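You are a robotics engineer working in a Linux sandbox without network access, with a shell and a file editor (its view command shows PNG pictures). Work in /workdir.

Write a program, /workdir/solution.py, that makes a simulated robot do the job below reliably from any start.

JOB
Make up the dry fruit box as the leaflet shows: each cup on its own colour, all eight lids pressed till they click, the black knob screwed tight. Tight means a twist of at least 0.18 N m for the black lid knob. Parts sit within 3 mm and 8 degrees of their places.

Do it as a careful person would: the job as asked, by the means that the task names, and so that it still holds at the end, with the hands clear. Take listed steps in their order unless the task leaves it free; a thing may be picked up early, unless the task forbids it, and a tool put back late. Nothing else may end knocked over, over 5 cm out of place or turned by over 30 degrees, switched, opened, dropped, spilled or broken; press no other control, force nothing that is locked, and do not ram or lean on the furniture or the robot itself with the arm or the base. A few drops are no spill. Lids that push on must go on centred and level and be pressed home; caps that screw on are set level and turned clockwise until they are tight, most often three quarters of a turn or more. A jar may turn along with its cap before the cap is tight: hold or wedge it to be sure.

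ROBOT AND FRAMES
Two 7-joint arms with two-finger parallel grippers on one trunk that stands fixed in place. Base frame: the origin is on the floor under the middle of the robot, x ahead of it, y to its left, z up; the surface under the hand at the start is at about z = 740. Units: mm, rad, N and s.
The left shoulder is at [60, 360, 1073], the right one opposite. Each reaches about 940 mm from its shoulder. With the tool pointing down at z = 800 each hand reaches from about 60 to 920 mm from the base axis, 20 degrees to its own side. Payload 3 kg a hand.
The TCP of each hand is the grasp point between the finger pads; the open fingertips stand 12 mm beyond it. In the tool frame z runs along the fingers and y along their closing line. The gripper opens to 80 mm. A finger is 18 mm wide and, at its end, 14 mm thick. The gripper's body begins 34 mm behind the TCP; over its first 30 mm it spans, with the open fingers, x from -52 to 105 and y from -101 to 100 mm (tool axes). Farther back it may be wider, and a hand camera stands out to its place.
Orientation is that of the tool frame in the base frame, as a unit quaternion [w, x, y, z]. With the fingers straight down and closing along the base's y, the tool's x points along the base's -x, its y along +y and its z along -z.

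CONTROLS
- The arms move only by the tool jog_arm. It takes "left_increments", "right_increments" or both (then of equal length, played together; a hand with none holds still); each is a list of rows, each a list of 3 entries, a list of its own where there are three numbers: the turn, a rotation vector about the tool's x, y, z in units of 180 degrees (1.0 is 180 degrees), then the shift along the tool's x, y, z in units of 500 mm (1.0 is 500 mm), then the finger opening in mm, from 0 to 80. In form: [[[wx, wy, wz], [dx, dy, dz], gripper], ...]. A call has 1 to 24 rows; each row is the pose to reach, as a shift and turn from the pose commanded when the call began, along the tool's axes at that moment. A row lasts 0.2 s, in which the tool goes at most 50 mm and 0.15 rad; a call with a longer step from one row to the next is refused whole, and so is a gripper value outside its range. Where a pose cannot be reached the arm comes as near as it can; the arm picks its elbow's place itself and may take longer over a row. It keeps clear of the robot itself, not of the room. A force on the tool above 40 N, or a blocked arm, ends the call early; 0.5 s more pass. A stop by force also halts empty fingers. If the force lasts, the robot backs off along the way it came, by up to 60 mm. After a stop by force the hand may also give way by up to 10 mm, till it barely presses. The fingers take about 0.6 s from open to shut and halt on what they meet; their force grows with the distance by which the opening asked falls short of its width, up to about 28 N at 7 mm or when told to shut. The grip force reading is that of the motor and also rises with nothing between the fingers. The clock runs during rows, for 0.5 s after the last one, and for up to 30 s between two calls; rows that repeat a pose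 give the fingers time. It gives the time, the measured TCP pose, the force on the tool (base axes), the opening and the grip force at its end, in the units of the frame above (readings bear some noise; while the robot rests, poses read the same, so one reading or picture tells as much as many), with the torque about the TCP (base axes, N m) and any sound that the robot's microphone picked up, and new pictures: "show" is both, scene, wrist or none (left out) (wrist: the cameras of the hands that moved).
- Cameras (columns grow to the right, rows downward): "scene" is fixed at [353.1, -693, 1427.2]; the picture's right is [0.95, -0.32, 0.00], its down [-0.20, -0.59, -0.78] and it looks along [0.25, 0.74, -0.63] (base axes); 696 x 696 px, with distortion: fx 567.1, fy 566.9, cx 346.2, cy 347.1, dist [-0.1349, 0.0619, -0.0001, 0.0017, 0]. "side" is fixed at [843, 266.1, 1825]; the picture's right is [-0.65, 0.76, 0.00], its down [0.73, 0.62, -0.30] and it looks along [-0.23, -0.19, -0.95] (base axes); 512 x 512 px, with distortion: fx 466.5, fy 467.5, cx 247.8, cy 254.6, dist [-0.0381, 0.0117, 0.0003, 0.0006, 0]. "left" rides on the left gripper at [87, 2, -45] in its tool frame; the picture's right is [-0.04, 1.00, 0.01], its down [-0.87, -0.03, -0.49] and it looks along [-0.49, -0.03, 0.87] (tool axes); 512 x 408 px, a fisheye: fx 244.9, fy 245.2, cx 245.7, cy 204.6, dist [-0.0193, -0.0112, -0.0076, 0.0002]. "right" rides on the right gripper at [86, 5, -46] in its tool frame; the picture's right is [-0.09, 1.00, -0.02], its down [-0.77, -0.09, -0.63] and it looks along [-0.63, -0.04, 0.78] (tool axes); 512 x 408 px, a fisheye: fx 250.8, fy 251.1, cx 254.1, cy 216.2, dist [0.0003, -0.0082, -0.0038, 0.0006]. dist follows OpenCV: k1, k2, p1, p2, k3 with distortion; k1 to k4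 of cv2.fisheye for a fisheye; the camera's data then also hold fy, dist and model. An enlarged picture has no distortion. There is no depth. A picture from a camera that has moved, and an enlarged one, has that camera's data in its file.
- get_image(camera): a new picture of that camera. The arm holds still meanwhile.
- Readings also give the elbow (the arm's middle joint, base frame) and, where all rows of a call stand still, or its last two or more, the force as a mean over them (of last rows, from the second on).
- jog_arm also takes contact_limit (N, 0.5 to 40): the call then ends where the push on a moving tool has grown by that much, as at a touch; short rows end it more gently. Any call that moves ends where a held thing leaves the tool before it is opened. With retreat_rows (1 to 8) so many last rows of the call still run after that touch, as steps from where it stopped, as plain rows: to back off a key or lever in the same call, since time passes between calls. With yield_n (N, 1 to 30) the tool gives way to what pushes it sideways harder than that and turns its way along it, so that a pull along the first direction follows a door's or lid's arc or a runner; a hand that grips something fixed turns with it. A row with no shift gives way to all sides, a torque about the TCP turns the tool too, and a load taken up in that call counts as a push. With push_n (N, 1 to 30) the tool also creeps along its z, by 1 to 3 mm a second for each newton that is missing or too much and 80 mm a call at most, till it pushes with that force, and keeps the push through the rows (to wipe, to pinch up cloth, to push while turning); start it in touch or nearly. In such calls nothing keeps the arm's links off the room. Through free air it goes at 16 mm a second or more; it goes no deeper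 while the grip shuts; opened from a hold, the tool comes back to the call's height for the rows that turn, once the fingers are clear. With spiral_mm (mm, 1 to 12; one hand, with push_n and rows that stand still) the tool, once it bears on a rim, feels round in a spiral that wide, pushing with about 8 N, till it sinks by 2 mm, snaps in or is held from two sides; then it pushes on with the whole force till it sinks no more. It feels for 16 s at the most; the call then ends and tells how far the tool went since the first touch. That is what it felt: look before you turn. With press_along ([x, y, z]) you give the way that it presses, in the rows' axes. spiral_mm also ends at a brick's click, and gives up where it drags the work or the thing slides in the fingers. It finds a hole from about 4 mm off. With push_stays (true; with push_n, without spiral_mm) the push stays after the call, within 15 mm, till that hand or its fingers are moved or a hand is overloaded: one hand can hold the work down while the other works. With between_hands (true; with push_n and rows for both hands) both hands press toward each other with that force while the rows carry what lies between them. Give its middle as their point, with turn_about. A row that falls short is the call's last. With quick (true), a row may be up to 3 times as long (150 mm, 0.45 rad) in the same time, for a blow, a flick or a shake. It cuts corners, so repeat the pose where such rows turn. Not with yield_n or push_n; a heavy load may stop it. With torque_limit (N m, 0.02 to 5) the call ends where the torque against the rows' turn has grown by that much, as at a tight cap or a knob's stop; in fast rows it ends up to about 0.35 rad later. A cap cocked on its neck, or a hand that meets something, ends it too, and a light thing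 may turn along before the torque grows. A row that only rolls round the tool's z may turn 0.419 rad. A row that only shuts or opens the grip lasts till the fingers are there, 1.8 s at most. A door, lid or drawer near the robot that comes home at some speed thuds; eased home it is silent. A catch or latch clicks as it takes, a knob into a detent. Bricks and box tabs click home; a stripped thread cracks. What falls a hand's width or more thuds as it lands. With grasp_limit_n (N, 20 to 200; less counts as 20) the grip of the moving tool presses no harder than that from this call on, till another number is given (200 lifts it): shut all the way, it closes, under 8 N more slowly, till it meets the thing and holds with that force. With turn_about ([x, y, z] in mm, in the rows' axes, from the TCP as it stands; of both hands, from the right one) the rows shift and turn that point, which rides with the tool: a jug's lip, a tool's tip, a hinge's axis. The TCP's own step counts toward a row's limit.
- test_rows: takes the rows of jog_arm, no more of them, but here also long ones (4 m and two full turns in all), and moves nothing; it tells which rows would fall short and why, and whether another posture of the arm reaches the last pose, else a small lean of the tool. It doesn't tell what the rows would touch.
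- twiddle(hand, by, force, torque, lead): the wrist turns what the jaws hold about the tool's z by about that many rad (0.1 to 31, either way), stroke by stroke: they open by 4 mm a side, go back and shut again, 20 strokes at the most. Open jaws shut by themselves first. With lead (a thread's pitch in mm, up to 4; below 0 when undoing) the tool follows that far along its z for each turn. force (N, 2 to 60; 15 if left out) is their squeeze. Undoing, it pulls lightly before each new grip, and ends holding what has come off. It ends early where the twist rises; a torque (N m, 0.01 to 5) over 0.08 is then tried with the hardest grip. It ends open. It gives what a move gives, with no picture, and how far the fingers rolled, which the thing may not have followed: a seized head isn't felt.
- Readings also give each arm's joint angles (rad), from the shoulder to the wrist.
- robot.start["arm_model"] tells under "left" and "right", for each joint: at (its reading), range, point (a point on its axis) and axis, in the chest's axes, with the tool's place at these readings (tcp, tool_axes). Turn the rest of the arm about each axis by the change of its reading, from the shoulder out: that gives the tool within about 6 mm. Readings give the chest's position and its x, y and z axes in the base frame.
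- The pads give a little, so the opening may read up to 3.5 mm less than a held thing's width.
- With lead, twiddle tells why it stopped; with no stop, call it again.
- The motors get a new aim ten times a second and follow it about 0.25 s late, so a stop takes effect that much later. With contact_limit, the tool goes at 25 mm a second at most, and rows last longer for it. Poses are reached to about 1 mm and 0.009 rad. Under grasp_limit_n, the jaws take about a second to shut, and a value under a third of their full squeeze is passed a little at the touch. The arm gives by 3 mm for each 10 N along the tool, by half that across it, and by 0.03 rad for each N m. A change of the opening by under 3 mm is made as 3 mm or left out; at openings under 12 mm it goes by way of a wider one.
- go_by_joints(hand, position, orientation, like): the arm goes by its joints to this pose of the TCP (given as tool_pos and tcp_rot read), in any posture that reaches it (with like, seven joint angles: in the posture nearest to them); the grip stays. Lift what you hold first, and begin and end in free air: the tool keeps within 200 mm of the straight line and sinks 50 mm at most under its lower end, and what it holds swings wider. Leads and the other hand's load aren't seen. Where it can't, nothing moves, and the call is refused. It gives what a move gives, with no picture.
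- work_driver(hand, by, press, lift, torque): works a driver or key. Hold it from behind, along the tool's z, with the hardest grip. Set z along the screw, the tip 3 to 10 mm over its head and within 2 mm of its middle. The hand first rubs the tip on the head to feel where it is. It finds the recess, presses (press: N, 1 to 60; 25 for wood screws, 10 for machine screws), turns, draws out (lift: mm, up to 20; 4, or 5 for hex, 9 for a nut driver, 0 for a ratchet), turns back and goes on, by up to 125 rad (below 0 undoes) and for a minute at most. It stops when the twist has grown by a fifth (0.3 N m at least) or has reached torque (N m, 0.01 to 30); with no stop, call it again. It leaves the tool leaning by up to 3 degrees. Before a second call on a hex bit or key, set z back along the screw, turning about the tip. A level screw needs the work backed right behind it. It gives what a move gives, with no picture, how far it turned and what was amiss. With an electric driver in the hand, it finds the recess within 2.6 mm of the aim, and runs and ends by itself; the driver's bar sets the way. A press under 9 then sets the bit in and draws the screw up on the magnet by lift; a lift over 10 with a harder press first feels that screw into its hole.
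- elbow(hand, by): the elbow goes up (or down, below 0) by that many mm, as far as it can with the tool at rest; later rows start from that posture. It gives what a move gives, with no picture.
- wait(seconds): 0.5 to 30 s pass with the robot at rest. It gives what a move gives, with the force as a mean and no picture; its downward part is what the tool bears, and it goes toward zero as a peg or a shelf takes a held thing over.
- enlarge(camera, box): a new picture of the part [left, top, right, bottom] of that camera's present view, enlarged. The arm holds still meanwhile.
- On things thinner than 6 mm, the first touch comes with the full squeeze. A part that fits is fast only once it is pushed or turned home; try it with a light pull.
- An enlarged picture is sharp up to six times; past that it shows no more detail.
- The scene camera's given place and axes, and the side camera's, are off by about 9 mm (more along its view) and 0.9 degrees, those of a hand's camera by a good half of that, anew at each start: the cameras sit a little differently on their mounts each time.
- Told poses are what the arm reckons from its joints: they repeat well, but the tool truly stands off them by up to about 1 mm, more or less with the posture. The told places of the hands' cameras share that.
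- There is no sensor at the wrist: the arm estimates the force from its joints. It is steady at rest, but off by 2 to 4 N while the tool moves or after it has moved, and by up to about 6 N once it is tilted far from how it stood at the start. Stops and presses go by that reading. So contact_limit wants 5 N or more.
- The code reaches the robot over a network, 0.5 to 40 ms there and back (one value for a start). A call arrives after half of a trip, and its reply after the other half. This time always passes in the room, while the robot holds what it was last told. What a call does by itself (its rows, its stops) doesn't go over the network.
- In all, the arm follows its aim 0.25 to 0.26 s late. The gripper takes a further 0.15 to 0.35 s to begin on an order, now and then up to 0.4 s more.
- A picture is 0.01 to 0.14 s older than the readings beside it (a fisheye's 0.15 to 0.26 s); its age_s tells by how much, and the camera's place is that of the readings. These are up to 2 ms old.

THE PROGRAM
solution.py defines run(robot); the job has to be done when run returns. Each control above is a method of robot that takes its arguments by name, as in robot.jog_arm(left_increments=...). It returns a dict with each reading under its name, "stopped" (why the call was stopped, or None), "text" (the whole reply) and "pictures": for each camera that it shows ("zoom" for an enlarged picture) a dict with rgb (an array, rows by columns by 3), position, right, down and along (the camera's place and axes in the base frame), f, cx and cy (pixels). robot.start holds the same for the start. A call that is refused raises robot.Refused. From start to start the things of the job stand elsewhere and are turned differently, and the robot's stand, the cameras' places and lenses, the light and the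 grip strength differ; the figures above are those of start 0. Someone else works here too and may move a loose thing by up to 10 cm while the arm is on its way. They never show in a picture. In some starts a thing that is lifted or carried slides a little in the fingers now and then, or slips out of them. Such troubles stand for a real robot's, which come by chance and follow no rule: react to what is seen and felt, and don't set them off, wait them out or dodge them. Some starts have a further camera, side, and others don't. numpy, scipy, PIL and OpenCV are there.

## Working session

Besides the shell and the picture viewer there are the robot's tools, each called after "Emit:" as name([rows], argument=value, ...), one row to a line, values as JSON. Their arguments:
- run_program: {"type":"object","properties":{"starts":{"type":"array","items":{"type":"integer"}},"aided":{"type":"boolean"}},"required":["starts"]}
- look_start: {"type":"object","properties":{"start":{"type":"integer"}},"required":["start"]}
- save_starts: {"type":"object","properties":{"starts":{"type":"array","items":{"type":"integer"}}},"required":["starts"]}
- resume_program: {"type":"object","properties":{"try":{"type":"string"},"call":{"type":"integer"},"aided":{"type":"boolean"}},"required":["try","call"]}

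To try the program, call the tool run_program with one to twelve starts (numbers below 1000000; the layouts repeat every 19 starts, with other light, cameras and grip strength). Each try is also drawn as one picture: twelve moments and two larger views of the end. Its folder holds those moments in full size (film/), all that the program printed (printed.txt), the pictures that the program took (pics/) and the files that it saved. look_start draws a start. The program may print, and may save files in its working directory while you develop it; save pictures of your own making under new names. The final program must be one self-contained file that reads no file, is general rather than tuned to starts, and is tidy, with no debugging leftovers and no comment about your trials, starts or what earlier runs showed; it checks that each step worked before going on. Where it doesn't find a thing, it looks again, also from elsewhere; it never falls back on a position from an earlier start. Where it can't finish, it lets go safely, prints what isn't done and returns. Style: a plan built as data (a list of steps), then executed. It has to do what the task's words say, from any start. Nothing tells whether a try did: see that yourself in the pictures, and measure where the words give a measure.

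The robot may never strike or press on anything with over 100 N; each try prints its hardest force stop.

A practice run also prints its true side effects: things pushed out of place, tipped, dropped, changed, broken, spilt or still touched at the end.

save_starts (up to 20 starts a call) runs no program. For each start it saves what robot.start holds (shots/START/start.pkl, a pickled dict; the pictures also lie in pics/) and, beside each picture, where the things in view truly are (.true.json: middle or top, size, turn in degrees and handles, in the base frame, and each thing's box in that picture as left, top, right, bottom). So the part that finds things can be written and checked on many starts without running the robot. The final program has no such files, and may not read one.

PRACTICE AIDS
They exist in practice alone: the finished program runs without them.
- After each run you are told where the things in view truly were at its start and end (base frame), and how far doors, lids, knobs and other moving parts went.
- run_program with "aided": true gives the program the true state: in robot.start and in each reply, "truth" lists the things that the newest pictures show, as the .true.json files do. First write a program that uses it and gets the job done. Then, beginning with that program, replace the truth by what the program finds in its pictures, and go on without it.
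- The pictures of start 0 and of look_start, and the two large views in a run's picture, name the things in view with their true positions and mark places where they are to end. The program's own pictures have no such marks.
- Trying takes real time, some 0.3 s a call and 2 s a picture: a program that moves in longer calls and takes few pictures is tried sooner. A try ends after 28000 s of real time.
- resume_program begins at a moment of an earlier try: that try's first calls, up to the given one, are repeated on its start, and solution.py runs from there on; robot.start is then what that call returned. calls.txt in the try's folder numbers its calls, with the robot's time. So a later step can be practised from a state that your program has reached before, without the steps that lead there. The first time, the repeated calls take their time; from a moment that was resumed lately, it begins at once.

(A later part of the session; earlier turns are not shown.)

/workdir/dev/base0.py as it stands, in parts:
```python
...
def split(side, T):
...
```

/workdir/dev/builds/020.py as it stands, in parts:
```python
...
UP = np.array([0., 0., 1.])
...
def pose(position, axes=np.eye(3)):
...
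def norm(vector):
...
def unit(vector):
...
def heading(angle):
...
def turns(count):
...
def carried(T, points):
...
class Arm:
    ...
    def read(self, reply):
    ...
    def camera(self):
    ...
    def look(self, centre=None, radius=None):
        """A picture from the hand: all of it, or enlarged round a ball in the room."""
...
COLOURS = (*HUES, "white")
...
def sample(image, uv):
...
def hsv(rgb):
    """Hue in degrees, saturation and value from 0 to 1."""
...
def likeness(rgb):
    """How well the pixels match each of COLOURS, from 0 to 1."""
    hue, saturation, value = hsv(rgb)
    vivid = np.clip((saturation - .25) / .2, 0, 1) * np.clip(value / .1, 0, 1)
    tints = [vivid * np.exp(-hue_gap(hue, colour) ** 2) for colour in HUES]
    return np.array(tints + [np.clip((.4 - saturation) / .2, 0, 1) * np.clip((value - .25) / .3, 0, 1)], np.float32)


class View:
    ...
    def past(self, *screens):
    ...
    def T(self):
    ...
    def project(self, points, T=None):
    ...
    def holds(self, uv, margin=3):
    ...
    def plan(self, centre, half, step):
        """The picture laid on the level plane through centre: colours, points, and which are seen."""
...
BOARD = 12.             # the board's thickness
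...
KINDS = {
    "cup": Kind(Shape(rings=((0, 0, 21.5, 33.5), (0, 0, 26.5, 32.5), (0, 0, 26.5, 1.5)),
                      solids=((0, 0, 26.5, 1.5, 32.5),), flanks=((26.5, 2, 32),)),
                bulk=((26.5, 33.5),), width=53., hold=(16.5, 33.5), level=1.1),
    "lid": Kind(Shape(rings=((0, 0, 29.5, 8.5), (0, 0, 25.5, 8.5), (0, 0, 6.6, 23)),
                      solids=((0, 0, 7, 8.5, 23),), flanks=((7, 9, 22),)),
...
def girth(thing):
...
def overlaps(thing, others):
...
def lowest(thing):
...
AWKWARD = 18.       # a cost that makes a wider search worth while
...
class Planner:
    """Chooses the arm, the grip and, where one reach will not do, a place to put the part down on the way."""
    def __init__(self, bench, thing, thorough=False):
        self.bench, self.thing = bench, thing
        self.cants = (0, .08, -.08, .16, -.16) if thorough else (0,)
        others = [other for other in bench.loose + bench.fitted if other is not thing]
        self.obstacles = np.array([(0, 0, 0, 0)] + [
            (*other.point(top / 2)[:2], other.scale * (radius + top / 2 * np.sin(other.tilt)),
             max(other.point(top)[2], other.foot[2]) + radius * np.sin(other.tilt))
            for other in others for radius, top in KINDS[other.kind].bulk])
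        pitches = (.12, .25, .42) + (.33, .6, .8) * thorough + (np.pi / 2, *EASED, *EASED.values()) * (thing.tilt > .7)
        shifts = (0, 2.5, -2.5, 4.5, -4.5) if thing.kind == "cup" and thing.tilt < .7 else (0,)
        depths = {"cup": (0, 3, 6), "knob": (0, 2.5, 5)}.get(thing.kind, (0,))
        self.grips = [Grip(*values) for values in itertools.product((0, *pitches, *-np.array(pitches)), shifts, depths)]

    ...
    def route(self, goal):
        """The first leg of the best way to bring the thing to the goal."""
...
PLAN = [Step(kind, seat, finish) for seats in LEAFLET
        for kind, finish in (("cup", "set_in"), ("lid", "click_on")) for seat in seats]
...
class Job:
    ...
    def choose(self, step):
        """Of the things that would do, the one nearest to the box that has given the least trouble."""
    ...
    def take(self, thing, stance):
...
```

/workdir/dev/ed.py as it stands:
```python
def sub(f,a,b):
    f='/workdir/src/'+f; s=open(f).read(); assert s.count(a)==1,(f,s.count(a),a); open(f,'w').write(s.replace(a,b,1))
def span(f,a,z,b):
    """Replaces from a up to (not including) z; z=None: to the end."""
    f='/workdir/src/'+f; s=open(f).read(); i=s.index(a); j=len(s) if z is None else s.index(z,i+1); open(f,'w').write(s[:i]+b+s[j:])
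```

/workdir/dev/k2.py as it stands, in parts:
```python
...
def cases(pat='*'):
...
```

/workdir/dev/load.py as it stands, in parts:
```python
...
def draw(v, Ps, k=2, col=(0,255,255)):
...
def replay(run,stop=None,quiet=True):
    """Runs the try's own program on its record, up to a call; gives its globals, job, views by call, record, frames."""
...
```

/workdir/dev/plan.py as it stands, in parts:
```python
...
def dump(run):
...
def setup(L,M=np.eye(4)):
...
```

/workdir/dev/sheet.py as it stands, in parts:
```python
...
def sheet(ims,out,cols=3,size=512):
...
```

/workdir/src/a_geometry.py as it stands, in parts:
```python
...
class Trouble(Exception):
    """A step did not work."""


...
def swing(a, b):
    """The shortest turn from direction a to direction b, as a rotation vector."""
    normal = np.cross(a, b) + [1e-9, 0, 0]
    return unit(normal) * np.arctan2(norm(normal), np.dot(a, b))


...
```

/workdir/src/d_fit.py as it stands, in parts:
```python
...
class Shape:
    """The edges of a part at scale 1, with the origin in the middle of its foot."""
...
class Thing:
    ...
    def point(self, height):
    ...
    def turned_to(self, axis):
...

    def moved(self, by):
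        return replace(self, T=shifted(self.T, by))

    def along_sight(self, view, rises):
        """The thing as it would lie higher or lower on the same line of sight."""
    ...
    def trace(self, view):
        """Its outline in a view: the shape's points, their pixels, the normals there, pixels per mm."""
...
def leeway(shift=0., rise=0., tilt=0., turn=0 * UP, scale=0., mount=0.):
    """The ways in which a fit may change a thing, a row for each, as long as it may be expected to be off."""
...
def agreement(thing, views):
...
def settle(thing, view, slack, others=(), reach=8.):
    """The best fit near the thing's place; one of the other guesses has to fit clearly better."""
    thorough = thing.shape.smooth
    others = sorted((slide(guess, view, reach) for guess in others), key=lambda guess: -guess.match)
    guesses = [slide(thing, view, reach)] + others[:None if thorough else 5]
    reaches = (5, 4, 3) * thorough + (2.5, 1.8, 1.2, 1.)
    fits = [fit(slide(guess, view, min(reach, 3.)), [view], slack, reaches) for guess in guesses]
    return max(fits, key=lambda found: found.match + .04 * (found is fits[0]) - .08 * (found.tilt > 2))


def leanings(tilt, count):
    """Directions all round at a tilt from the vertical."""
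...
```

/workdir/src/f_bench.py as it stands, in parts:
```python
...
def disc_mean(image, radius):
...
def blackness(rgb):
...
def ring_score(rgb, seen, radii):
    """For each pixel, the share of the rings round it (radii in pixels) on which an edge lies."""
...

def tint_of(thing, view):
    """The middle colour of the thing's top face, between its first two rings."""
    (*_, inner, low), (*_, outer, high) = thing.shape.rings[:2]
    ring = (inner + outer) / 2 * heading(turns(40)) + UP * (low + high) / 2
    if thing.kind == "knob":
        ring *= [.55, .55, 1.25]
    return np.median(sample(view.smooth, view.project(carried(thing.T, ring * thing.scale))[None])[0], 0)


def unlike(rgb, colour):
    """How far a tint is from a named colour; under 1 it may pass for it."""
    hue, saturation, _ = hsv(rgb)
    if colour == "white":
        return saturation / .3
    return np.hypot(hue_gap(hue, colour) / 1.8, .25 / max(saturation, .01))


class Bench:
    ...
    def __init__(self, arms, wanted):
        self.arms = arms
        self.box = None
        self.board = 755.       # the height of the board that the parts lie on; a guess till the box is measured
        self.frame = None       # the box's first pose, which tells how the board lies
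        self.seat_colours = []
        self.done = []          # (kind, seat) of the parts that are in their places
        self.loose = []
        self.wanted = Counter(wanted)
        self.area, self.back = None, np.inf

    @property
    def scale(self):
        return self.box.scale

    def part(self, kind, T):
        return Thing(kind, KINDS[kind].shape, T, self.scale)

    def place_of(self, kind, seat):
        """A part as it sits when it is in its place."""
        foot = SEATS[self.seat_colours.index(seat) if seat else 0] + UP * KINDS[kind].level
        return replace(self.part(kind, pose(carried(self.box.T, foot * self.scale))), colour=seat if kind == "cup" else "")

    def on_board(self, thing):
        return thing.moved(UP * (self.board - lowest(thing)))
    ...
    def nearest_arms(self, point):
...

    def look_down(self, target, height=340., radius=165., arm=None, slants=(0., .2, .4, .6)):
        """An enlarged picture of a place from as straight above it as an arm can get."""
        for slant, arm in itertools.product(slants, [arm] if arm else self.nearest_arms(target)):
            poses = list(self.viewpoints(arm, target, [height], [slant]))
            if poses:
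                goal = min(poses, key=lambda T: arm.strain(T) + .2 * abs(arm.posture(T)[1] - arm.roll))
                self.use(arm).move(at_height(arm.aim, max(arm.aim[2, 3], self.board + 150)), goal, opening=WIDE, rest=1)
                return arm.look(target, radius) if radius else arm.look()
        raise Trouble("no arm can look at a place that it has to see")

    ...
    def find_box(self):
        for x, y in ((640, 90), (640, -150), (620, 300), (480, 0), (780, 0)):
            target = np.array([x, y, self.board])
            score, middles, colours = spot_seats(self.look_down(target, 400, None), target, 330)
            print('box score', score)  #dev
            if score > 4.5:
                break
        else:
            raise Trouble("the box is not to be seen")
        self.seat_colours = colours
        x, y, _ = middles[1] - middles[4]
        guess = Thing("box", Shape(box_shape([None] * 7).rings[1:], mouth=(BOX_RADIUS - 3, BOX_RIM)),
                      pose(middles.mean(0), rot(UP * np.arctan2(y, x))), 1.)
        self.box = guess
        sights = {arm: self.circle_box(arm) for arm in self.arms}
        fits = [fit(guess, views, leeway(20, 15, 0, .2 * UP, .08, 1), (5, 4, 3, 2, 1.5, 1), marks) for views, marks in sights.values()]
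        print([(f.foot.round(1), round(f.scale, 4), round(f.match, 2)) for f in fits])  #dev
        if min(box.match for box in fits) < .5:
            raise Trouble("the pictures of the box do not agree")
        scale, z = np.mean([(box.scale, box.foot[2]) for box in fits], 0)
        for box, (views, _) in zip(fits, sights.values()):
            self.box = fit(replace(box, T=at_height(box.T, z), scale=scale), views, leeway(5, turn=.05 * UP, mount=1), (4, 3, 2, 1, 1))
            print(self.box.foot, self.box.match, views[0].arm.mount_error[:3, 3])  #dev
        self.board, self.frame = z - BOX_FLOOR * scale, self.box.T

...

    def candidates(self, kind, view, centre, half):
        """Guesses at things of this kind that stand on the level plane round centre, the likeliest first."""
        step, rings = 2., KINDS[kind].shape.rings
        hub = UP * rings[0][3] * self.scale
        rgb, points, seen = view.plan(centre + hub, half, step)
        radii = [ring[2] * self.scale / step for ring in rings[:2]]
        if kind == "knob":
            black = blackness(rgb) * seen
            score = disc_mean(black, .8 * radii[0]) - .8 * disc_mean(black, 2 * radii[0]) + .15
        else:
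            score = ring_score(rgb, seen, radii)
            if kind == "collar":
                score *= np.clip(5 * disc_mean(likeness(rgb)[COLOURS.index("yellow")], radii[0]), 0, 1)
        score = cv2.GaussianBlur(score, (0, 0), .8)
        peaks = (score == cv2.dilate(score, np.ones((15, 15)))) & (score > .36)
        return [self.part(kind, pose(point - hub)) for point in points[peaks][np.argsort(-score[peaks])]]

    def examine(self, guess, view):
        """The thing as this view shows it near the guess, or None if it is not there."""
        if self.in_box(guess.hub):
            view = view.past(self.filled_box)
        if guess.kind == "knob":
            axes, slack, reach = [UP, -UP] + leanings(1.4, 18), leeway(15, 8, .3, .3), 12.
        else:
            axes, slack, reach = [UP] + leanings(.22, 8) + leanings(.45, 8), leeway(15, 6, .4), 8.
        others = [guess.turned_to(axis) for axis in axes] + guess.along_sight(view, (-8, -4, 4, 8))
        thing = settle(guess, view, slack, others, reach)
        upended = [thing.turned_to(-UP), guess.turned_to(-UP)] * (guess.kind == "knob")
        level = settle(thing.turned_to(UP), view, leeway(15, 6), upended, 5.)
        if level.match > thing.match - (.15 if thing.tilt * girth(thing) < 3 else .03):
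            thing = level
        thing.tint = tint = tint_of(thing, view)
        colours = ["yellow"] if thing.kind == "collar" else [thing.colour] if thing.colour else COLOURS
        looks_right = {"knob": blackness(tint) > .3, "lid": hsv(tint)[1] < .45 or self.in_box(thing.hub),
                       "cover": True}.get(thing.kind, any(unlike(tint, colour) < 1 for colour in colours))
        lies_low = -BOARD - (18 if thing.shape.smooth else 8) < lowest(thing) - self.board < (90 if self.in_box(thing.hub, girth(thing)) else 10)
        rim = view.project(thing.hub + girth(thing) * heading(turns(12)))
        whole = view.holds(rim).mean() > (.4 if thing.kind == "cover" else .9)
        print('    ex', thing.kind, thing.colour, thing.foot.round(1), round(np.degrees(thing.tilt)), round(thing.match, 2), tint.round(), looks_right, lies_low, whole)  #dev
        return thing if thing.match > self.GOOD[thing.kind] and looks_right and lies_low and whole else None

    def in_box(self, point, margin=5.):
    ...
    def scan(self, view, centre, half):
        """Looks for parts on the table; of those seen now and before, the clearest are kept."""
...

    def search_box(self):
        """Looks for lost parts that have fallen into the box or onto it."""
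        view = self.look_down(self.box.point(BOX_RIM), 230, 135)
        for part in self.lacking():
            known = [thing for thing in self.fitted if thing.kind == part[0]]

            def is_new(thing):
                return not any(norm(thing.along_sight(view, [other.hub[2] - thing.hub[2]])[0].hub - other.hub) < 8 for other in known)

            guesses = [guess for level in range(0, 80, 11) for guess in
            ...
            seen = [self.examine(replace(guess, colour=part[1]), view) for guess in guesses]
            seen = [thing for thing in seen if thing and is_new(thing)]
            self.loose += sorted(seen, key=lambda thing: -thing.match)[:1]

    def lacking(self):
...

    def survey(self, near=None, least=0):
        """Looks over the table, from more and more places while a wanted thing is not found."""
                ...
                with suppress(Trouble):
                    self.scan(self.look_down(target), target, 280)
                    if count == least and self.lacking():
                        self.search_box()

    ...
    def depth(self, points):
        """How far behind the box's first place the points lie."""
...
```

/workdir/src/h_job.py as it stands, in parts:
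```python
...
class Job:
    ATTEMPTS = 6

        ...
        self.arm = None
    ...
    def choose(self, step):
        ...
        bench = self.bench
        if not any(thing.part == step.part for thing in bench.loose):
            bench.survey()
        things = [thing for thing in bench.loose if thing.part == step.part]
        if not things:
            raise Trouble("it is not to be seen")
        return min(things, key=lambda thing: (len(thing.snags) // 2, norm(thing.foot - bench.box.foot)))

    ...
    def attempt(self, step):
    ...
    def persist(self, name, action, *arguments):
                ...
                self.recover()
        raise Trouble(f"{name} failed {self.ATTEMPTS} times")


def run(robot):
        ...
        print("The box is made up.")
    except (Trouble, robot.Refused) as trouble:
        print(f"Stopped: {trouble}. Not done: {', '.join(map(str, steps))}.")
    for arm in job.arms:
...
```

```bash
cd /workdir; python3 dev/odd.py 020 | cut -c1-420; grep -v '^$' runs/020_start116/printed.txt | sed -n '/STEP white cup/,$p' | grep -v '    ex [lk]' | cut -c1-220 | head -24
```

```text
== 020_start114 twists 0.09 [0.23 0.48 0.41] The box is made up. 
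red      |r0.1 g39.7 !no longer where it was |r0.3 g39.7 h-0.3/0.93 b0.93 15.3 0.5 P[-1.1 0.3 0.2] 0.87 f1 0 0.86
white    |r6.2R g63.6 h-1.8/0.75 6.3 -2.2 |l2.9 g1.9 h-1.2/0.78 b0.86 15.7 -0.7 P[0.5 0.9 0.6] 0.98 f0 1 0.98
knob     |r0.2 g18.9 |r0.2 g18.9 h2.1/0.94 b0.97 s[-0. 0.3 -1.4] 0.9 14.3 8.6 8.6 P[2.7 0.7 -0.4] 0.98 f0 -1 1.0
== 020_start115 twists 0.11 [0.05 0.13 0.26 0.33 0.51] The box is made up. 
knob     |r0.1 g17.7 h1.1/0.92 b1.0 s[0.7 0.5 -0.9] 0.88 14.2 7.9 8. P[-0.6 2.3 -0.2] 1.0 f0 0 1.0
== 020_start116 Stopped: white cup failed 6 times. Not done: white cup, green cup, lid of the white cup, lid of the green cup, window lid, collar, knob. 
L-purple |l1.0 g7.2 !no longer where it was ! no hand can get at it |r0.0 g7.8 h-0.1/0.87 b0.81 s[-1.9 1.1 0.8] 0.84 12.3 0.8 p-2.7 P[-0. -0.4 -0.3] 0.99 f0 0 0.99
white    |r4.8 g1.5 !no longer where it was |r4.8 g1.5 !s now the measured one |l11.8R g35.4 !no longer where it was !p it is not to be seen !p it is not to be seen |r5.0 g1.5 !no longer where it was
== 020_start117 twists -0.06 [0.2  0.18 0.46] The box is made up. 
blue     |l1.1 g5.5 !was sent: out of reach |l1.2 g5.5 h-0.3/0.95 b0.95 14.4 6.2 -0.3 P[-0.6 0.3 0.] 0.97 f0 0 0.98
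knob     |r11.8R g163.8 |r11.5R g163.8 h0.3/0.93 5.9 0.2 0.2 |l7.5R g79.0 h-0.6/0.89 6.2 -2.3 |r0.1 g19.5 |r0.0 g19.5 h0.7/0.86 b0.98 s[0.8 0.2 -0.9] 0.91 14.7 8.3 8.3 P[1.8 -0.7 -0.1] 0.93 f0 0 0.95
== 020_start118 twists -0.07 [0.21 0.34 0.36] The box is made up. 
knob     |l0.0 g17.8 h1.1/0.97 b0.97 s[0.5 0.2 -1.] 0.88 15.1 7. 7. P[2.6 -0. 0.] 1.0 f0 0 1.0
== 020_start119 twists 0.1 [0.14 0.13 0.28 0.27 0.45] The box is made up. 
yellow   |r5.1R g21.9 !s now the measured one |l2.1 g2.3 h0./0.89 b0.96 14.6 -0.3 P[2.2 -0.5 -0.1] 0.85 f0 0 0.84
orange   |r5.4R g22.4 h-0.4/0.82 6.5 1.3 1.3 |l2.0 g2.3 h-0.5/0.93 b0.92 14.7 7.1 6.8 p0.4 P[0.8 3.1 0.4] 0.93 f0 1 0.89
white    |r5.8R g74.1 !rs did not close on it |r5.9R g74.1 !no longer where it was |r5.8R g74.1 h-2.2/0.72 5.7 -0.4 |l2.8 g2.6 h-1.4/0.8 b0.88 14.9 0.1 P[0.5 1.2 1.1] 0.93 f0 2 0.93
L-green  |l0.0 g5.8 h-7.6/0.89 b0.89 s[-0.3 0.9 2.] 0.78 11.7 1.1 p-9. P[-0.3 -0.9 -0.2] 0.94 f0 0 0.94
knob     |l0.0 g18.0 h0.7/0.98 b0.97 s[-0.2 0. -1.3] 0.9 14.7 5.5 5.5 P[2.8 -1.9 -0.1] 1.0 f0 0 1.0
== 020_start120 twists -0.07 [0.36 0.48 0.57] The box is made up. 
red      |r0.0 g37.5 !rs did not close on it |r0.1 g37.5 !no longer where it was |r0.0 g37.5 h-0.3/0.95 b0.95 14.5 0.2 P[-0. 0.6 0.5] 0.88 f0 1 0.88
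knob     |r16.5R g153.3 h-0.1/0.88 6.2 -2.3 |l12.0R g85.4 |l5.9R g89.4 |l5.1R g85.6 h-0.4/0.91 6.3 2.3 2. |l0.0 g17.6 h1.3/0.96 b0.98 s[-0.2 -0.1 -0.9] 0.91 14.5 5.6 5.6 P[-2.6 0.2 0.2] 0.98 f0 0 0.98
== 020_start121 twists -0.05 [0.02 0.12 0.23 0.34 0.48] The box is made up. 
white    |r5.8R g34.8 h-2.4/0.68 6.3 0.1 0.1 |l2.8 g2.6 h-2.3/0.81 b0.89 14.6 -0.4 P[0.7 1.9 1.1] 0.99 f0 2 1.0
green    |l5.6 g-1.6 !s now the measured one |l5.6 g-1.6 h-0.3/0.87 b0.85 15. 10.8 0.9 P[0.9 -1.9 -0.2] 0.77 f2 1 0.83
knob     |r0.2 g18.1 h1.1/0.96 b0.96 s[0.3 0.9 -0.9] 0.92 15.5 8.1 7.8 P[1.1 1.4 -0.4] 1.0 f1 -1 1.0
STEP white cup
route right 4.8 final gaps 48.3 1.5 -0.25 2.5 6
  #270 498.6 l [330.4, 540.3, 1097.5] F [-2.1, -0.9, -1.3] Tz 0.01 w 80.0 0.1  
  #271 502.9 r [698.7, -261.8, 854.9] F [1.2, 0.2, -1.1] Tz 0.03 w 79.7 0.0  
  #272 enlarge
    ex cup white [ 702.1 -250.   764.4] 0 0.21 [83. 59. 55.] False True True
  #273 507.2 r [699.8, -199.2, 1016.1] F [0.6, 1.3, 0.2] Tz -0.02 w 79.7 0.2  
  #274 enlarge
    ex cup  [ 749.6 -247.3  758.1] 0 0.98 [228. 223. 231.] True True True
    ex cup  [ 775.3 -187.4  757.3] 0 0.92 [ 60. 122.  65.] True True True
    ex cup  [ 829.3 -377.9  755.4] 21 0.22 [150. 112. 105.] True True True
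    ex cup  [ 786.6 -374.2  758.8] 30 0.13 [153. 116. 110.] True True True
white cup: it is no longer where it was
TROUBLE white cup it is no longer where it was
  #275 509.1 r [699.7, -199.3, 1015.9] F [0.6, 1.4, 0.2] Tz -0.03 w 79.7 0.1  
  #276 510.2 r [699.6, -199.3, 1055.6] F [0.3, 1.3, 0.2] Tz 0.03 w 79.7 0.0  
route right 4.8 final gaps 13.9 1.5 -0.25 2.5 6
  #277 515.6 r [748.9, -248.7, 854.9] F [0.1, 0.5, -0.5] Tz 0.13 w 79.7 0.0  
  #278 enlarge
    ex cup white [ 749.7 -247.   758.5] 0 0.99 [200. 195. 200.] True True True
  #279 517.3 r [750.3, -245.9, 812.7] F [-0.4, 1.3, -1.8] Tz 0.03 w 72.7 0.1  
  #280 518.6 r [750.6, -245.9, 795.3] F [0.1, 0.2, -1.2] Tz 0.16 w 72.7 0.1 {'contact_limit': 7} 
  #281 520.7 r [750.6, -245.8, 795.3] F [0.3, 0.3, -1.1] Tz 0.14 w 53.6 18.0  
grip -3.3 [0.1 0.6 0.7]
```

View /workdir/runs/020_start116/film.png

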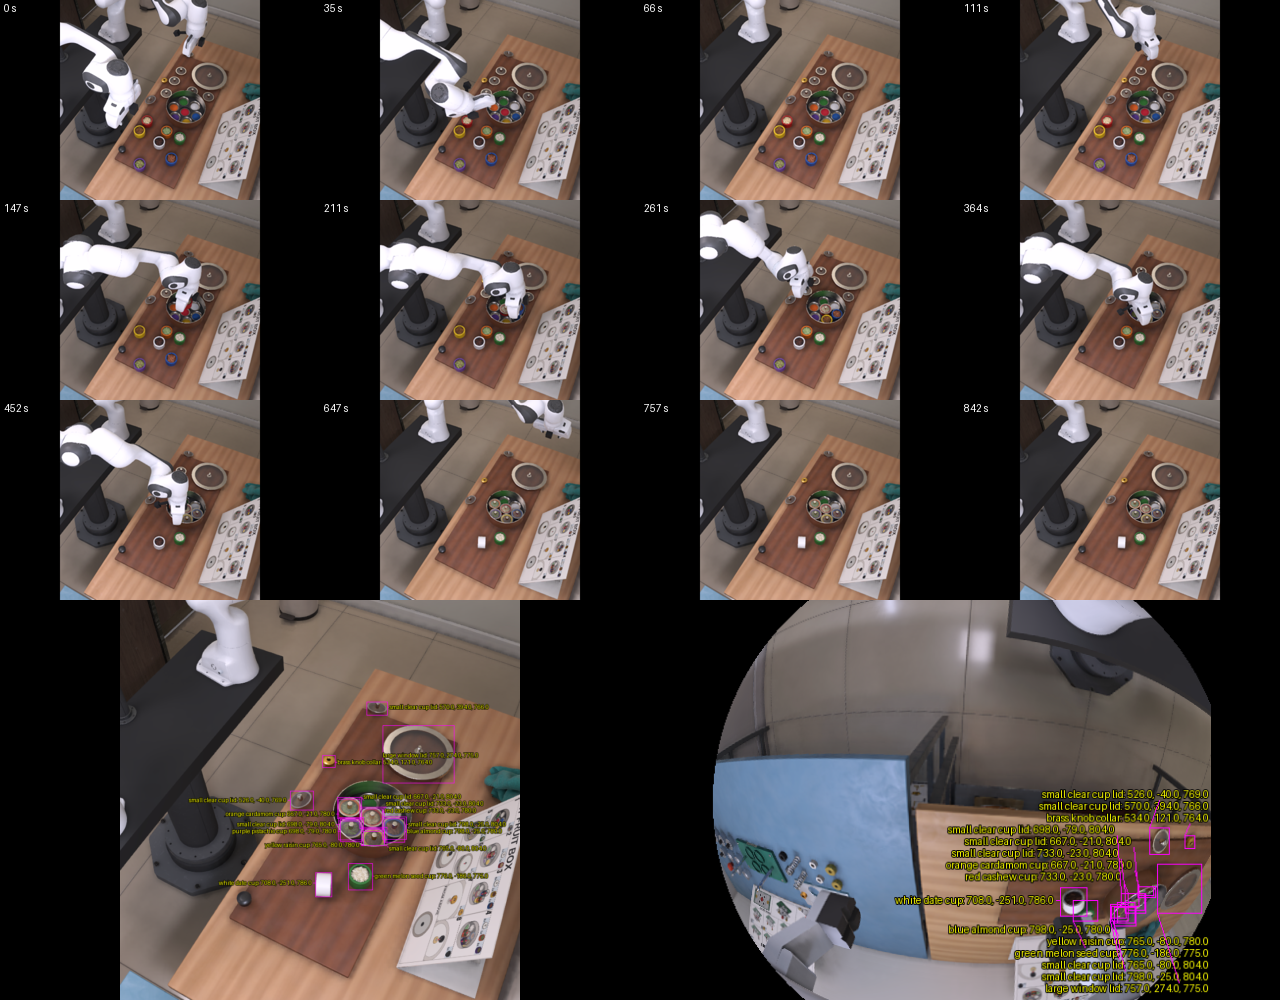

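```bash
cd /workdir; grep -v '^$' runs/020_start116/printed.txt | sed -n '/#281/,$p' | grep -v '    ex [lk]' | cut -c1-200 | head -22; echo; for f in runs/0{14,15,16,17,19,20}_*/printed.txt; do grep -B3 "#.*left the tool" $f | grep -E '^  #' | awk -v f=$f '{printf "%s %s %s w%s/%s | ", $4,$5,$6,$14,$15} NR%3==0{print substr(f,6,12)}'; done
```

```text
  #281 520.7 r [750.6, -245.8, 795.3] F [0.3, 0.3, -1.1] Tz 0.14 w 53.6 18.0  
grip -3.3 [0.1 0.6 0.7]
  #282 522.0 r [750.2, -245.7, 818.6] F [0.0, -1.1, -2.2] Tz 0.02 w 53.6 18.4  
  #283 524.0 r [760.5, -130.1, 869.6] F [-0.3, 0.2, -1.7] Tz 0.04 w 48.0 0.0  ['stopped in row 6 (right hand): the held thing left the tool; the commanded pose is now the measured one']
white cup: the right hand did not get to where it was sent: stopped in row 6 (right hand): the held thing left the tool; the commanded pose is now the measured one
TROUBLE white cup the right hand did not get to where it was sent: stopped in row 6 (right hand): the held thing left the tool; the commanded pose is now the measured one
  #284 525.3 r [760.4, -130.1, 869.5] F [-0.4, 0.2, -1.6] Tz 0.04 w 48.0 0.0  
  #285 526.5 r [759.8, -130.3, 908.7] F [1.4, 0.3, -2.2] Tz 0.05 w 48.0 0.1  
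  #286 530.6 r [734.1, -79.9, 1015.7] F [-0.4, 0.4, -0.1] Tz -0.05 w 80.0 0.0  
  #287 enlarge
    ex cup  [ 699.6 -259.9  754.5] 22 0.41 [182. 171. 170.] True True True
    ex cup  [799.8  92.7 757.6] 29 0.36 [98. 68. 65.] True True True
    ex cup  [ 974.3 -241.   761.2] 27 0.67 [164. 151. 145.] True True False
    ex cup  [ 729.3 -210.9  755.6] 24 0.24 [126. 102.  92.] True True True
    ex cup  [ 825.5 -263.5  752.2] 0 0.18 [166. 127. 122.] True True True
    ex cup  [ 828.4 -206.8  758.3] 23 0.23 [149. 113. 102.] True True True
    ex cup  [ 833.7 -257.1  756.3] 22 0.18 [160. 118. 114.] True True True
    ex cup  [523.4 -47.2 755.1] 13 0.46 [90. 84. 89.] True True False
  #288 533.6 r [685.8, 7.6, 968.9] F [1.9, 0.7, -0.2] Tz -0.05 w 80.0 0.1  
  #289 enlarge
    ex cup white [765.7  39.4 756. ] 17 0.73 [82. 75. 69.] True True True
    ex cup white [702.1  32.5 752.5] 0 0.67 [85. 79. 72.] True True True

[459.6, 96.2, 774.9] w49.5/28.1 | [459.6, 96.2, 799.1] w49.5/28.3 | [523.0, 68.8, 842.3] w40.9/0.0 | 016_start15/
[665.2, 380.6, 768.7] w26.1/0.1 | [665.3, 380.6, 768.5] w8.9/33.0 | [665.5, 381.0, 792.4] w0.0/25.8 | 016_start15/
[666.1, 381.3, 768.3] w8.9/33.4 | [665.5, 380.6, 792.7] w8.9/32.8 | [656.6, 305.8, 826.0] w0.0/25.7 | 016_start15/
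[611.5, -334.0, 785.6] w65.0/0.0 | [611.1, -333.6, 786.6] w49.0/32.4 | [611.4, -333.9, 809.7] w40.0/0.1 | 016_start6/p
[727.4, -24.0, 780.6] w52.8/33.4 | [726.9, -24.0, 804.1] w52.8/32.9 | [701.8, 50.7, 851.5] w43.8/0.0 | 017_start13/
[529.2, -482.6, 794.6] w44.8/24.0 | [528.9, -482.3, 818.3] w44.8/23.5 | [547.2, -395.2, 841.3] w40.7/0.0 | 017_start25/
[503.7, -231.9, 797.6] w48.4/24.2 | [503.4, -232.1, 821.5] w48.4/23.7 | [510.8, -210.3, 866.0] w40.2/0.1 | 019_start101
[750.6, -245.8, 795.3] w53.6/18.0 | [750.2, -245.7, 818.6] w53.6/18.4 | [760.5, -130.1, 869.6] w48.0/0.0 | 020_start116
[704.2, -198.1, 789.9] w49.9/25.6 | [704.1, -198.3, 813.6] w49.9/25.6 | [635.7, -76.6, 836.1] w40.9/0.0 | 020_start119
[556.3, 63.2, 777.4] w49.9/27.9 | [555.6, 63.0, 801.2] w49.9/28.4 | [589.3, 72.3, 844.9] w41.6/0.1 | 020_start121
```

```bash
cd /workdir/dev; grep -h "ex cup white" ../runs/0{16,17,19,20}*/printed.txt | python3 -c "
import sys,re
import numpy as np
v=[(float(m[1]),max(map(float,m[2].split()))) for l in sys.stdin for m in [re.search(r'\] \d+ (\S+) \[(.*?)\]',l)]]
print(sorted(b for a,b in v if a>.8)[:10]); print(sorted((a,b) for a,b in v if .66<a<=.8))"
python3 - <<'EOF'
from ed import *
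sub('d_fit.py','''    def moved(self, by):''','''    def tumbled_to(self, axis):
        """Turned about the middle of its body."""
        turned, middle = self.turned_to(axis), np.mean(self.shape.solids[0][3:])
        return turned.moved(self.point(middle) - turned.point(middle))

    def moved(self, by):''')
sub('d_fit.py','''    @property
    def hub(self):''','''    @property
    def fallen(self):
        return self.tilt > .7

    @property
    def hub(self):''')
import re,glob
for f in glob.glob('../src/[efgh]_*.py'):
    s=open(f).read(); s=s.replace('* (thing.tilt > .7)','* thing.fallen').replace('thing.tilt > .7','thing.fallen').replace('thing.tilt < .7','not thing.fallen'); open(f,'w').write(s)
sub('f_bench.py','''    if thing.kind == "knob":
        ring *= [.55, .55, 1.25]
''','''    if thing.kind == "knob" or thing.fallen:
        ring = 9 * heading(turns(40)) + UP * (23 if thing.kind == "knob" else 10)
''')
sub('f_bench.py','''    """The middle colour of the thing's top face, between its first two rings."""''','''    """The middle colour of the thing's top face, between its first two rings, or else of its body."""''')
sub('f_bench.py','''    hue, saturation, _ = hsv(rgb)
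    if colour == "white":
        return saturation / .3
''','''    hue, saturation, value = hsv(rgb)
    if colour == "white":
        return saturation / .3 + (value < .38)
''')
span('f_bench.py','    def candidates(','        thing = settle(guess, view, slack, others, reach)','''    def candidates(self, kind, view, centre, half, colour=""):
        """Guesses at things on the level plane round centre, the likeliest first; with a colour, at a cup that fell over."""
        step, rings = 2., KINDS[kind].shape.rings
        hub = UP * rings[0][3] * self.scale
        rgb, points, seen = view.plan(centre + hub, half, step)
        radii = [ring[2] * self.scale / step for ring in rings[:2]]
        if kind == "knob" or colour:
            blot = (likeness(rgb)[COLOURS.index(colour)] if colour else blackness(rgb)) * seen
            score = disc_mean(blot, .8 * radii[0]) - .8 * disc_mean(blot, 2 * radii[1]) + .15
        else:
            score = ring_score(rgb, seen, radii)
            if kind == "collar":
                score *= np.clip(5 * disc_mean(likeness(rgb)[COLOURS.index("yellow")], radii[0]), 0, 1)
        score = cv2.GaussianBlur(score, (0, 0), .8)
        peaks = (score == cv2.dilate(score, np.ones((15, 15)))) & (score > .36)
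        guess = replace(self.part(kind, pose(-hub)), colour=colour)
        guess = guess.tumbled_to(heading(0.)).moved(hub / 2) if colour else guess
        return [guess.moved(point) for point in points[peaks][np.argsort(-score[peaks])]]

    def examine(self, guess, view):
        """The thing as this view shows it near the guess, or None if it is not there."""
        if self.in_box(guess.hub):
            view = view.past(self.filled_box)
        if guess.kind == "knob" or guess.fallen:
            others, slack, reach = map(guess.tumbled_to, [UP, -UP] + leanings(1.45, 18)), leeway(15, 8, .3, .3), 12.
        else:
            others, slack, reach = map(guess.turned_to, [UP] + leanings(.22, 8) + leanings(.45, 8)), leeway(15, 6, .4), 8.
        others = [*others, *guess.along_sight(view, (-8, -4, 4, 8))]
''')
sub('f_bench.py','''            thing = level
''','''            thing = level
        if thing.kind == "cup" and thing.fallen:
            thing = right_way_round(thing, view)
''')
sub('f_bench.py','''def unlike(''','''def right_way_round(cup, view):
    """A fallen cup has the same outline either way round; its mouth tells whether its top faces the camera."""
    facing = cup if cup.axis @ (view.T[:3, 3] - cup.point(17)) > 0 else cup.tumbled_to(-cup.axis)
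    mouth = replace(facing, shape=Shape(cup.shape.rings[:1]))
    print('    mouth', round(agreement(mouth, [view]), 2), round(facing.axis @ unit(view.T[:3, 3] - facing.hub), 2))  #dev
    return facing if agreement(mouth, [view]) > .5 else facing.tumbled_to(-facing.axis)


def unlike(''')
EOF
cat > c1.py <<'EOF'
from load import *
g,job,V,rec,fr=replay('020_start116')
b=job.bench; out=[]
for n,v in V.items():
    if n>283 and v.holds(v.project([708,-251,786.]),30): out.append(dict(n=n,pic=list(rec[n][2]['pictures'].values())[0],side=v.arm.side,me=v.arm.mount_error,mount=v.arm.mount,w=80,armT=v.arm.T,T=np.eye(4),box=b.box.T,s=b.scale,b={k:getattr(b,k) for k in ('board','frame','seat_colours','done')}))
pickle.dump(out,open('knob/cup116.pkl','wb'))
EOF
python3 c1.py
cat > c2.py <<'EOF'
from k2 import *
ims=[]
for f,c,job,v,g in list(cases('cup116'))[:9]:
    b=job.bench; P=np.array([708,-251,786.]); G=b.candidates('cup',v,np.array([700,-200,b.board-3]),280,'white'); print(c['n'],[x.point(17).round().tolist() for x in G[:4]])
    G=[x for x in G if norm((x.point(17)-P)[:2])<30][:1]; t=G and b.examine(G[0],v)
    im=draw(v,[carried(t.T,t.trace(v)[0][::2]*t.scale)] if t else [],3); u=(v.project(P)*3).astype(int); ims.append(im[max(u[1]-200,0):u[1]+200,max(u[0]-200,0):u[0]+200])
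sheet(ims,'a.png',3,330)
EOF
python3 c2.py
```

```text
[111.0, 198.0, 200.0, 205.0, 206.0, 209.0, 209.0, 209.0, 211.0, 215.0]
[(0.67, 83.0), (0.67, 85.0), (0.67, 144.0), (0.67, 172.0), (0.67, 189.0), (0.68, 78.0), (0.68, 83.0), (0.68, 87.0), (0.68, 189.0), (0.68, 210.0), (0.68, 210.0), (0.69, 85.0), (0.69, 117.0), (0.69, 155.0), (0.69, 189.0), (0.69, 189.0), (0.7, 91.0), (0.7, 177.0), (0.7, 191.0), (0.7, 191.0), (0.71, 147.0), (0.71, 177.0), (0.72, 115.0), (0.73, 82.0), (0.73, 170.0), (0.73, 238.0), (0.74, 173.0), (0.77, 165.0), (0.78, 131.0)]
287 [[778.0, -186.0, 790.0], [700.0, -256.0, 790.0], [926.0, -56.0, 790.0], [782.0, 80.0, 790.0]]
    mouth 0.47 0.28
    ex cup white [ 692.3 -243.   789.6] 92 0.7 [251. 243. 251.] True True True
305 [[778.0, -186.0, 790.0], [498.0, 16.0, 790.0], [702.0, -244.0, 790.0], [762.0, 34.0, 790.0]]
    mouth 0.64 0.1
    ex cup white [ 691.8 -258.5  789.2] 88 0.7 [243. 238. 246.] True True True
317 [[776.0, -186.0, 790.0], [700.0, -246.0, 790.0], [934.0, -122.0, 790.0], [952.0, -324.0, 790.0]]
    mouth 0.6 0.26
    ex cup white [ 692.1 -259.3  788. ] 88 0.74 [255. 255. 255.] True True True
323 [[714.0, -244.0, 790.0], [482.0, -116.0, 790.0], [486.0, -460.0, 790.0], [420.0, -274.0, 790.0]]
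    mouth 0.79 0.35
    ex cup white [ 722.1 -244.1  787.4] 89 0.82 [252. 247. 254.] True True True
325 [[776.0, -188.0, 790.0], [710.0, -250.0, 790.0], [936.0, -306.0, 790.0], [496.0, -390.0, 790.0]]
    mouth 0.91 0.11
    ex cup white [ 723.9 -245.2  788.7] 88 0.81 [243. 240. 249.] True True True
344 [[776.0, -186.0, 790.0], [708.0, -246.0, 790.0], [936.0, -266.0, 790.0], [504.0, -370.0, 790.0]]
    mouth 0.11 0.02
    ex cup white [ 691.5 -260.9  793.9] 87 0.51 [254. 255. 255.] True True True
348 [[778.0, -184.0, 790.0], [924.0, -110.0, 790.0], [500.0, -188.0, 790.0], [702.0, -244.0, 790.0]]
    mouth 0.57 0.11
    ex cup white [ 692.2 -258.3  788.3] 88 0.7 [252. 247. 254.] True True True
368 [[776.0, -186.0, 790.0], [714.0, -244.0, 790.0], [486.0, -428.0, 790.0], [482.0, -118.0, 790.0]]
    mouth 0.17 -0.52
    ex cup white [ 691.4 -258.1  784.6] 81 0.46 [239. 234. 239.] True True True
370 [[776.0, -188.0, 790.0], [700.0, -250.0, 790.0], [934.0, -120.0, 790.0], [950.0, -324.0, 790.0]]
    mouth 0.57 0.31
    ex cup white [ 694.5 -259.4  789. ] 84 0.64 [237. 233. 243.] True True True
```

View /workdir/dev/a.png

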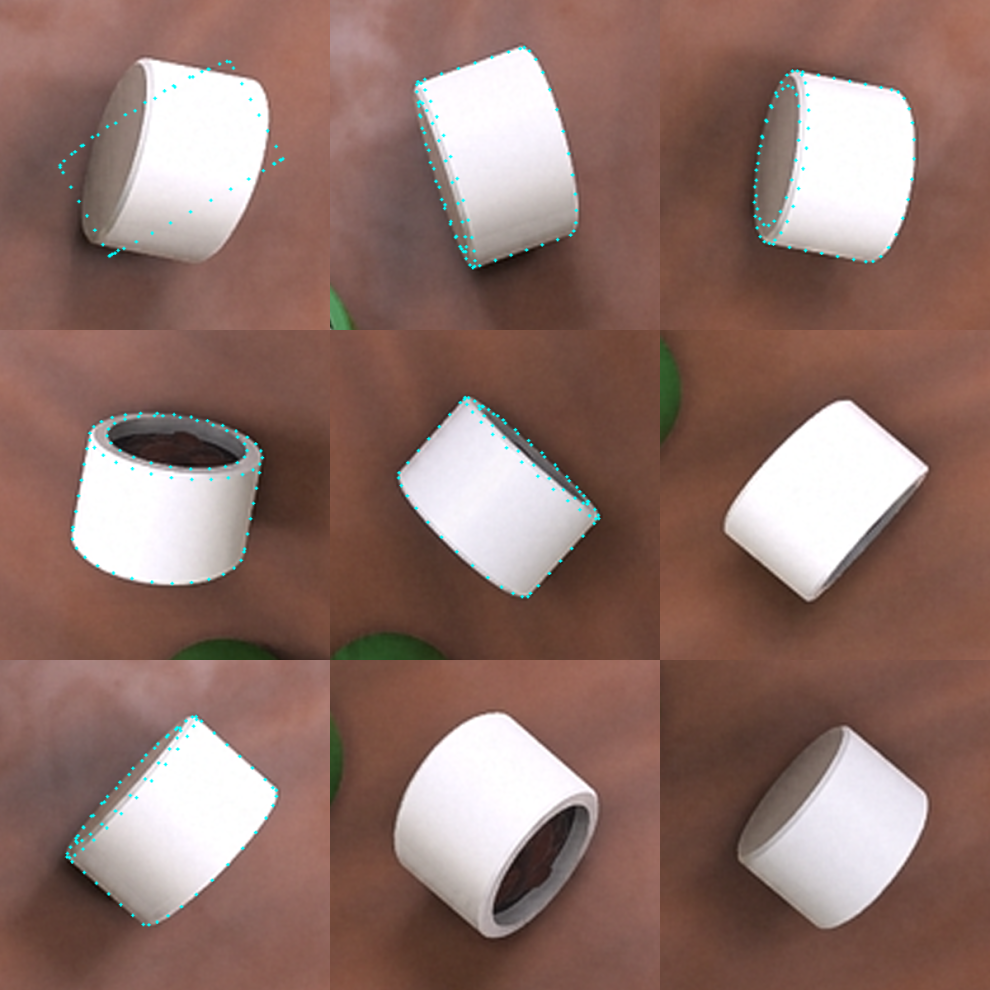

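```bash
cd /workdir/dev; python3 - <<'EOF'
from ed import *
sub('d_fit.py','thorough = thing.shape.smooth\n','thorough = thing.shape.smooth or thing.fallen\n')
span('f_bench.py','def right_way_round','def unlike(','''def right_way_round(cup, view):
    """A fallen cup has the same outline either way round, but its bottom is plain and its top is not."""
    facing = cup if cup.axis @ (view.T[:3, 3] - cup.point(17)) > 0 else cup.tumbled_to(-cup.axis)
    rim, inside = (np.median(tints_round(facing, view, radius, 33.5), 0) for radius in (23.5, 14))
    print('    mouth', round(norm(rim - inside) / norm(rim), 2), round(facing.axis @ unit(view.T[:3, 3] - facing.hub), 2))  #dev
    return facing if norm(rim - inside) > .2 * norm(rim) else facing.tumbled_to(-facing.axis)


''')
span('f_bench.py','def tint_of','def right_way','''def tints_round(thing, view, radius, height):
    ring = radius * heading(turns(40)) + UP * height
    return sample(view.smooth, view.project(carried(thing.T, ring * thing.scale))[None])[0]


def tint_of(thing, view):
    """The middle colour of the thing's top face, between its first two rings, or else of its body."""
    *_, radius, height = np.mean(thing.shape.rings[:2], 0)
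    if thing.kind == "knob" or thing.fallen:
        radius, height = 9, 23 if thing.kind == "knob" else 8
    return np.median(tints_round(thing, view, radius, height), 0)


''')
s=open('../src/f_bench.py').read()
s=s.replace('''def tints_round(thing, view, radius, height):
    ring = radius * heading(turns(40)) + UP * height
    return sample(view.smooth, view.project(carried(thing.T, ring * thing.scale))[None])[0]''','''def tint_round(thing, view, radius, height):
    ring = radius * heading(turns(40)) + UP * height
    return np.median(sample(view.smooth, view.project(carried(thing.T, ring * thing.scale))[None])[0], 0)''').replace('np.median(tints_round(thing, view, radius, height), 0)','tint_round(thing, view, radius, height)').replace('np.median(tints_round(facing, view, radius, 33.5), 0)','tint_round(facing, view, radius, 33.5)')
open('../src/f_bench.py','w').write(s)
EOF
time python3 c2.py | grep -v '^[0-9]'
```

```text
    mouth 0.01 0.28
    ex cup white [ 692.4 -243.   789.6] 92 0.7 [249. 241. 247.] True True True
    mouth 0.02 0.11
    ex cup white [ 692.  -243.   790.9] 92 0.71 [231. 224. 228.] True True True
    mouth 0.01 0.26
    ex cup white [ 692.1 -244.4  789.4] 92 0.74 [254. 254. 254.] True True True
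    mouth 0.63 0.35
    ex cup white [ 722.2 -244.   787.2] 89 0.82 [251. 247. 254.] True True True
    mouth 0.29 0.11
    ex cup white [ 723.9 -245.2  788.7] 88 0.81 [243. 239. 249.] True True True
    mouth 0.11 0.13
    ex cup white [ 690.6 -260.2  789.3] 92 0.8 [255. 255. 254.] True True True
    mouth 0.02 0.1
    ex cup white [ 692.2 -242.   791.8] 92 0.77 [238. 230. 235.] True True True
    mouth 0.59 0.35
    ex cup white [ 721.9 -244.1  788.1] 89 0.81 [249. 244. 253.] True True True
    mouth 0.04 0.25
    ex cup white [ 692.1 -245.3  788.3] 92 0.75 [229. 225. 234.] True True True
real	0m3.134s
user	0m3.234s
sys	0m0.132s
```

```bash
cd /workdir/dev; python3 - <<'EOF'
from ed import *
sub('a_geometry.py','normal = np.cross(a, b) + [1e-9, 0, 0]','normal = np.cross(a, np.add(b, [1e-7, 3e-7, 0]))')
sub('f_bench.py','''    def search_box(self):''','''    def search_fallen(self, view, centre, half):
        """Takes a closer look at each patch that has a lost cup's colour."""
        for colour in [colour for kind, colour in self.lacking() if kind == "cup"]:
            guesses = [guess for guess in self.candidates("cup", view, np.array([*centre[:2], self.board]), half, colour)
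                       if not overlaps(guess, self.loose) and self.depth(guess.hub) < self.back + 60]
            seen = filter(None, (self.examine(guess, view.arm.look(guess.point(17), 60)) for guess in guesses[:4]))
            self.loose += sorted(seen, key=lambda thing: -thing.match)[:1]

    def search_box(self):''')
sub('f_bench.py','''                    self.scan(self.look_down(target), target, 280)
''','''                    view = self.look_down(target)
                    self.scan(view, target, 280)
                    if not least:
                        self.search_fallen(view, target, 280)
''')
sub('f_bench.py','''            seen = [thing for thing in seen if thing and is_new(thing)]''','''            seen = [thing for thing in seen if thing and is_new(thing) and thing.match > self.GOOD[thing.kind] + .08]''')
sub('f_bench.py','''        lies_low = -BOARD - (18 if thing.shape.smooth else 8) < lowest(thing) - self.board < (90 if self.in_box(thing.hub, girth(thing)) else 10)
''','''        floor = -4 if self.in_box(thing.hub) else -BOARD - (18 if thing.shape.smooth else 8)
        lies_low = floor < lowest(thing) - self.board < (90 if self.in_box(thing.hub, girth(thing)) else 10)
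''')
EOF
python3 c2.py | grep 'ex cup' | cut -c1-60
cat > c3.py <<'EOF'
from plan import *
L=pickle.load(open('lay/2.pkl','rb'))
for ax in eval(sys.argv[1]):
    job=setup(L); b=job.bench
    for step in PLAN[:10]:
        b.loose.remove(job.choose(step)); b.done.append((step.kind,step.seat)); b.wanted-=Counter([step.part])
    step=PLAN[10]; t=job.choose(step); b.loose.remove(t); t=b.on_board(t.tumbled_to(ax)); legs=[]; t0=time.time()
    for _ in range(5):
        goal=b.place_of(step.kind,step.seat); r=Planner(b,t).route(goal); th=r.cost>AWKWARD
        if th: r=Planner(b,t,True).route(goal)
        legs.append('NONE' if not r.arm else f"{'T'*bool(th)}{r.arm.side[0]}{r.cost:.0f}(p{r.grip.pitch:.1f} s{r.grip.short} lean{np.degrees(np.arccos(-r.take.T[2,2])):.0f}/{np.degrees(np.arccos(-r.put.T[2,2])):.0f})")
        if not r.arm or r.put.thing is goal: break
        t=r.put.thing
    print(ax,legs,round(time.time()-t0))
EOF
(python3 c3.py 'leanings(np.pi/2,6)[:3]+[-UP]' > o1.txt 2>&1 & python3 c3.py 'leanings(np.pi/2,6)[3:]' > o2.txt 2>&1; wait); cat o1.txt o2.txt
```

```text
    ex cup white [ 725.4 -243.   789.5] 92 0.7 [215. 207. 20
    ex cup white [ 725. -243.  791.] 92 0.71 [243. 238. 246.
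    ex cup white [ 725.4 -244.4  789.4] 92 0.74 [243. 241. 2
    ex cup white [ 722.2 -244.   787.2] 89 0.82 [251. 247. 2
    ex cup white [ 723.9 -245.2  788.7] 88 0.82 [243. 239. 2
    ex cup white [ 723.5 -244.9  789.4] 88 0.81 [255. 255. 2
    ex cup white [ 725.3 -241.9  791.9] 92 0.77 [252. 246. 2
    ex cup white [ 721.9 -244.1  788.1] 89 0.81 [249. 244. 2
    ex cup white [ 725.4 -245.3  788.4] 92 0.75 [218. 214. 2
[1. 0. 0.] ['r11(p1.2 s0 lean20/57)', 'l3(p0.1 s6 lean7/7)'] 5
[0.5  0.87 0.  ] ['r15(p-1.6 s0 lean0/0)', 'r10(p1.2 s0 lean20/57)', 'l3(p0.1 s6 lean7/7)'] 8
[-0.5   0.87  0.  ] ['r14(p1.6 s0 lean0/0)', 'r10(p1.2 s0 lean20/57)', 'l3(p0.1 s6 lean7/7)'] 8
[-0. -0. -1.] ['Tr20(p2.8 s6 lean21/55)', 'r10(p1.2 s0 lean20/57)', 'l3(p0.1 s6 lean7/7)'] 12
[-1.  0.  0.] ['r10(p1.2 s0 lean20/57)', 'l3(p0.1 s6 lean7/7)'] 5
[-0.5  -0.87  0.  ] ['r10(p1.2 s0 lean20/57)', 'l3(p0.1 s6 lean7/7)'] 5
[ 0.5  -0.87  0.  ] ['r10(p1.2 s0 lean20/57)', 'l3(p0.1 s6 lean7/7)'] 5
```

```bash
cd /workdir/dev; python3 - <<'EOF'
from ed import *
sub('a_geometry.py','''    """A step did not work."""
''','''    """A step did not work; it may on another attempt."""


class DeadEnd(Exception):
    """The job cannot go on."""
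''')
sub('h_job.py','ATTEMPTS = 6','ATTEMPTS = 9')
sub('h_job.py','''        if not any(thing.part == step.part for thing in bench.loose):
            bench.survey()
        things = [thing for thing in bench.loose if thing.part == step.part]
        if not things:
            raise Trouble("it is not to be seen")
''','''        for height in (280, 390):
            if not any(thing.part == step.part for thing in bench.loose):
                bench.survey(height=height)
        things = [thing for thing in bench.loose if thing.part == step.part]
        if not things:
            raise DeadEnd(f"the {step} is not to be seen")
''')
sub('h_job.py','raise Trouble(f"{name} failed','raise DeadEnd(f"{name} failed')
sub('h_job.py','except (Trouble, robot.Refused) as trouble:\n        print(f"Stopped','except (DeadEnd, Trouble, robot.Refused) as trouble:\n        print(f"Stopped')
sub('f_bench.py','def survey(self, near=None, least=0):','def survey(self, near=None, least=0, height=340):')
sub('f_bench.py','view = self.look_down(target)\n','view = self.look_down(target, height)\n')
sub('f_bench.py','def look_down(self, target, height=340., radius=165., arm=None, slants=(0., .2, .4, .6)):','def look_down(self, target, height, radius=165.):')
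sub('f_bench.py','itertools.product(slants, [arm] if arm else self.nearest_arms(target))','itertools.product((0., .2, .4, .6), self.nearest_arms(target))')
EOF
python3 lint.py; python3 resume.py 020_start116 283 "job.recover()
do(todo[0])"
```

```text
undefined set()
attrs {'enlarge', 'Refused', 'get_image', 'jog_arm'}
unused {'slip_on', 'run', 'screw_on', 'set_in', '__init__', 'click_on', '_', '__str__'}
1653 solution.py
```

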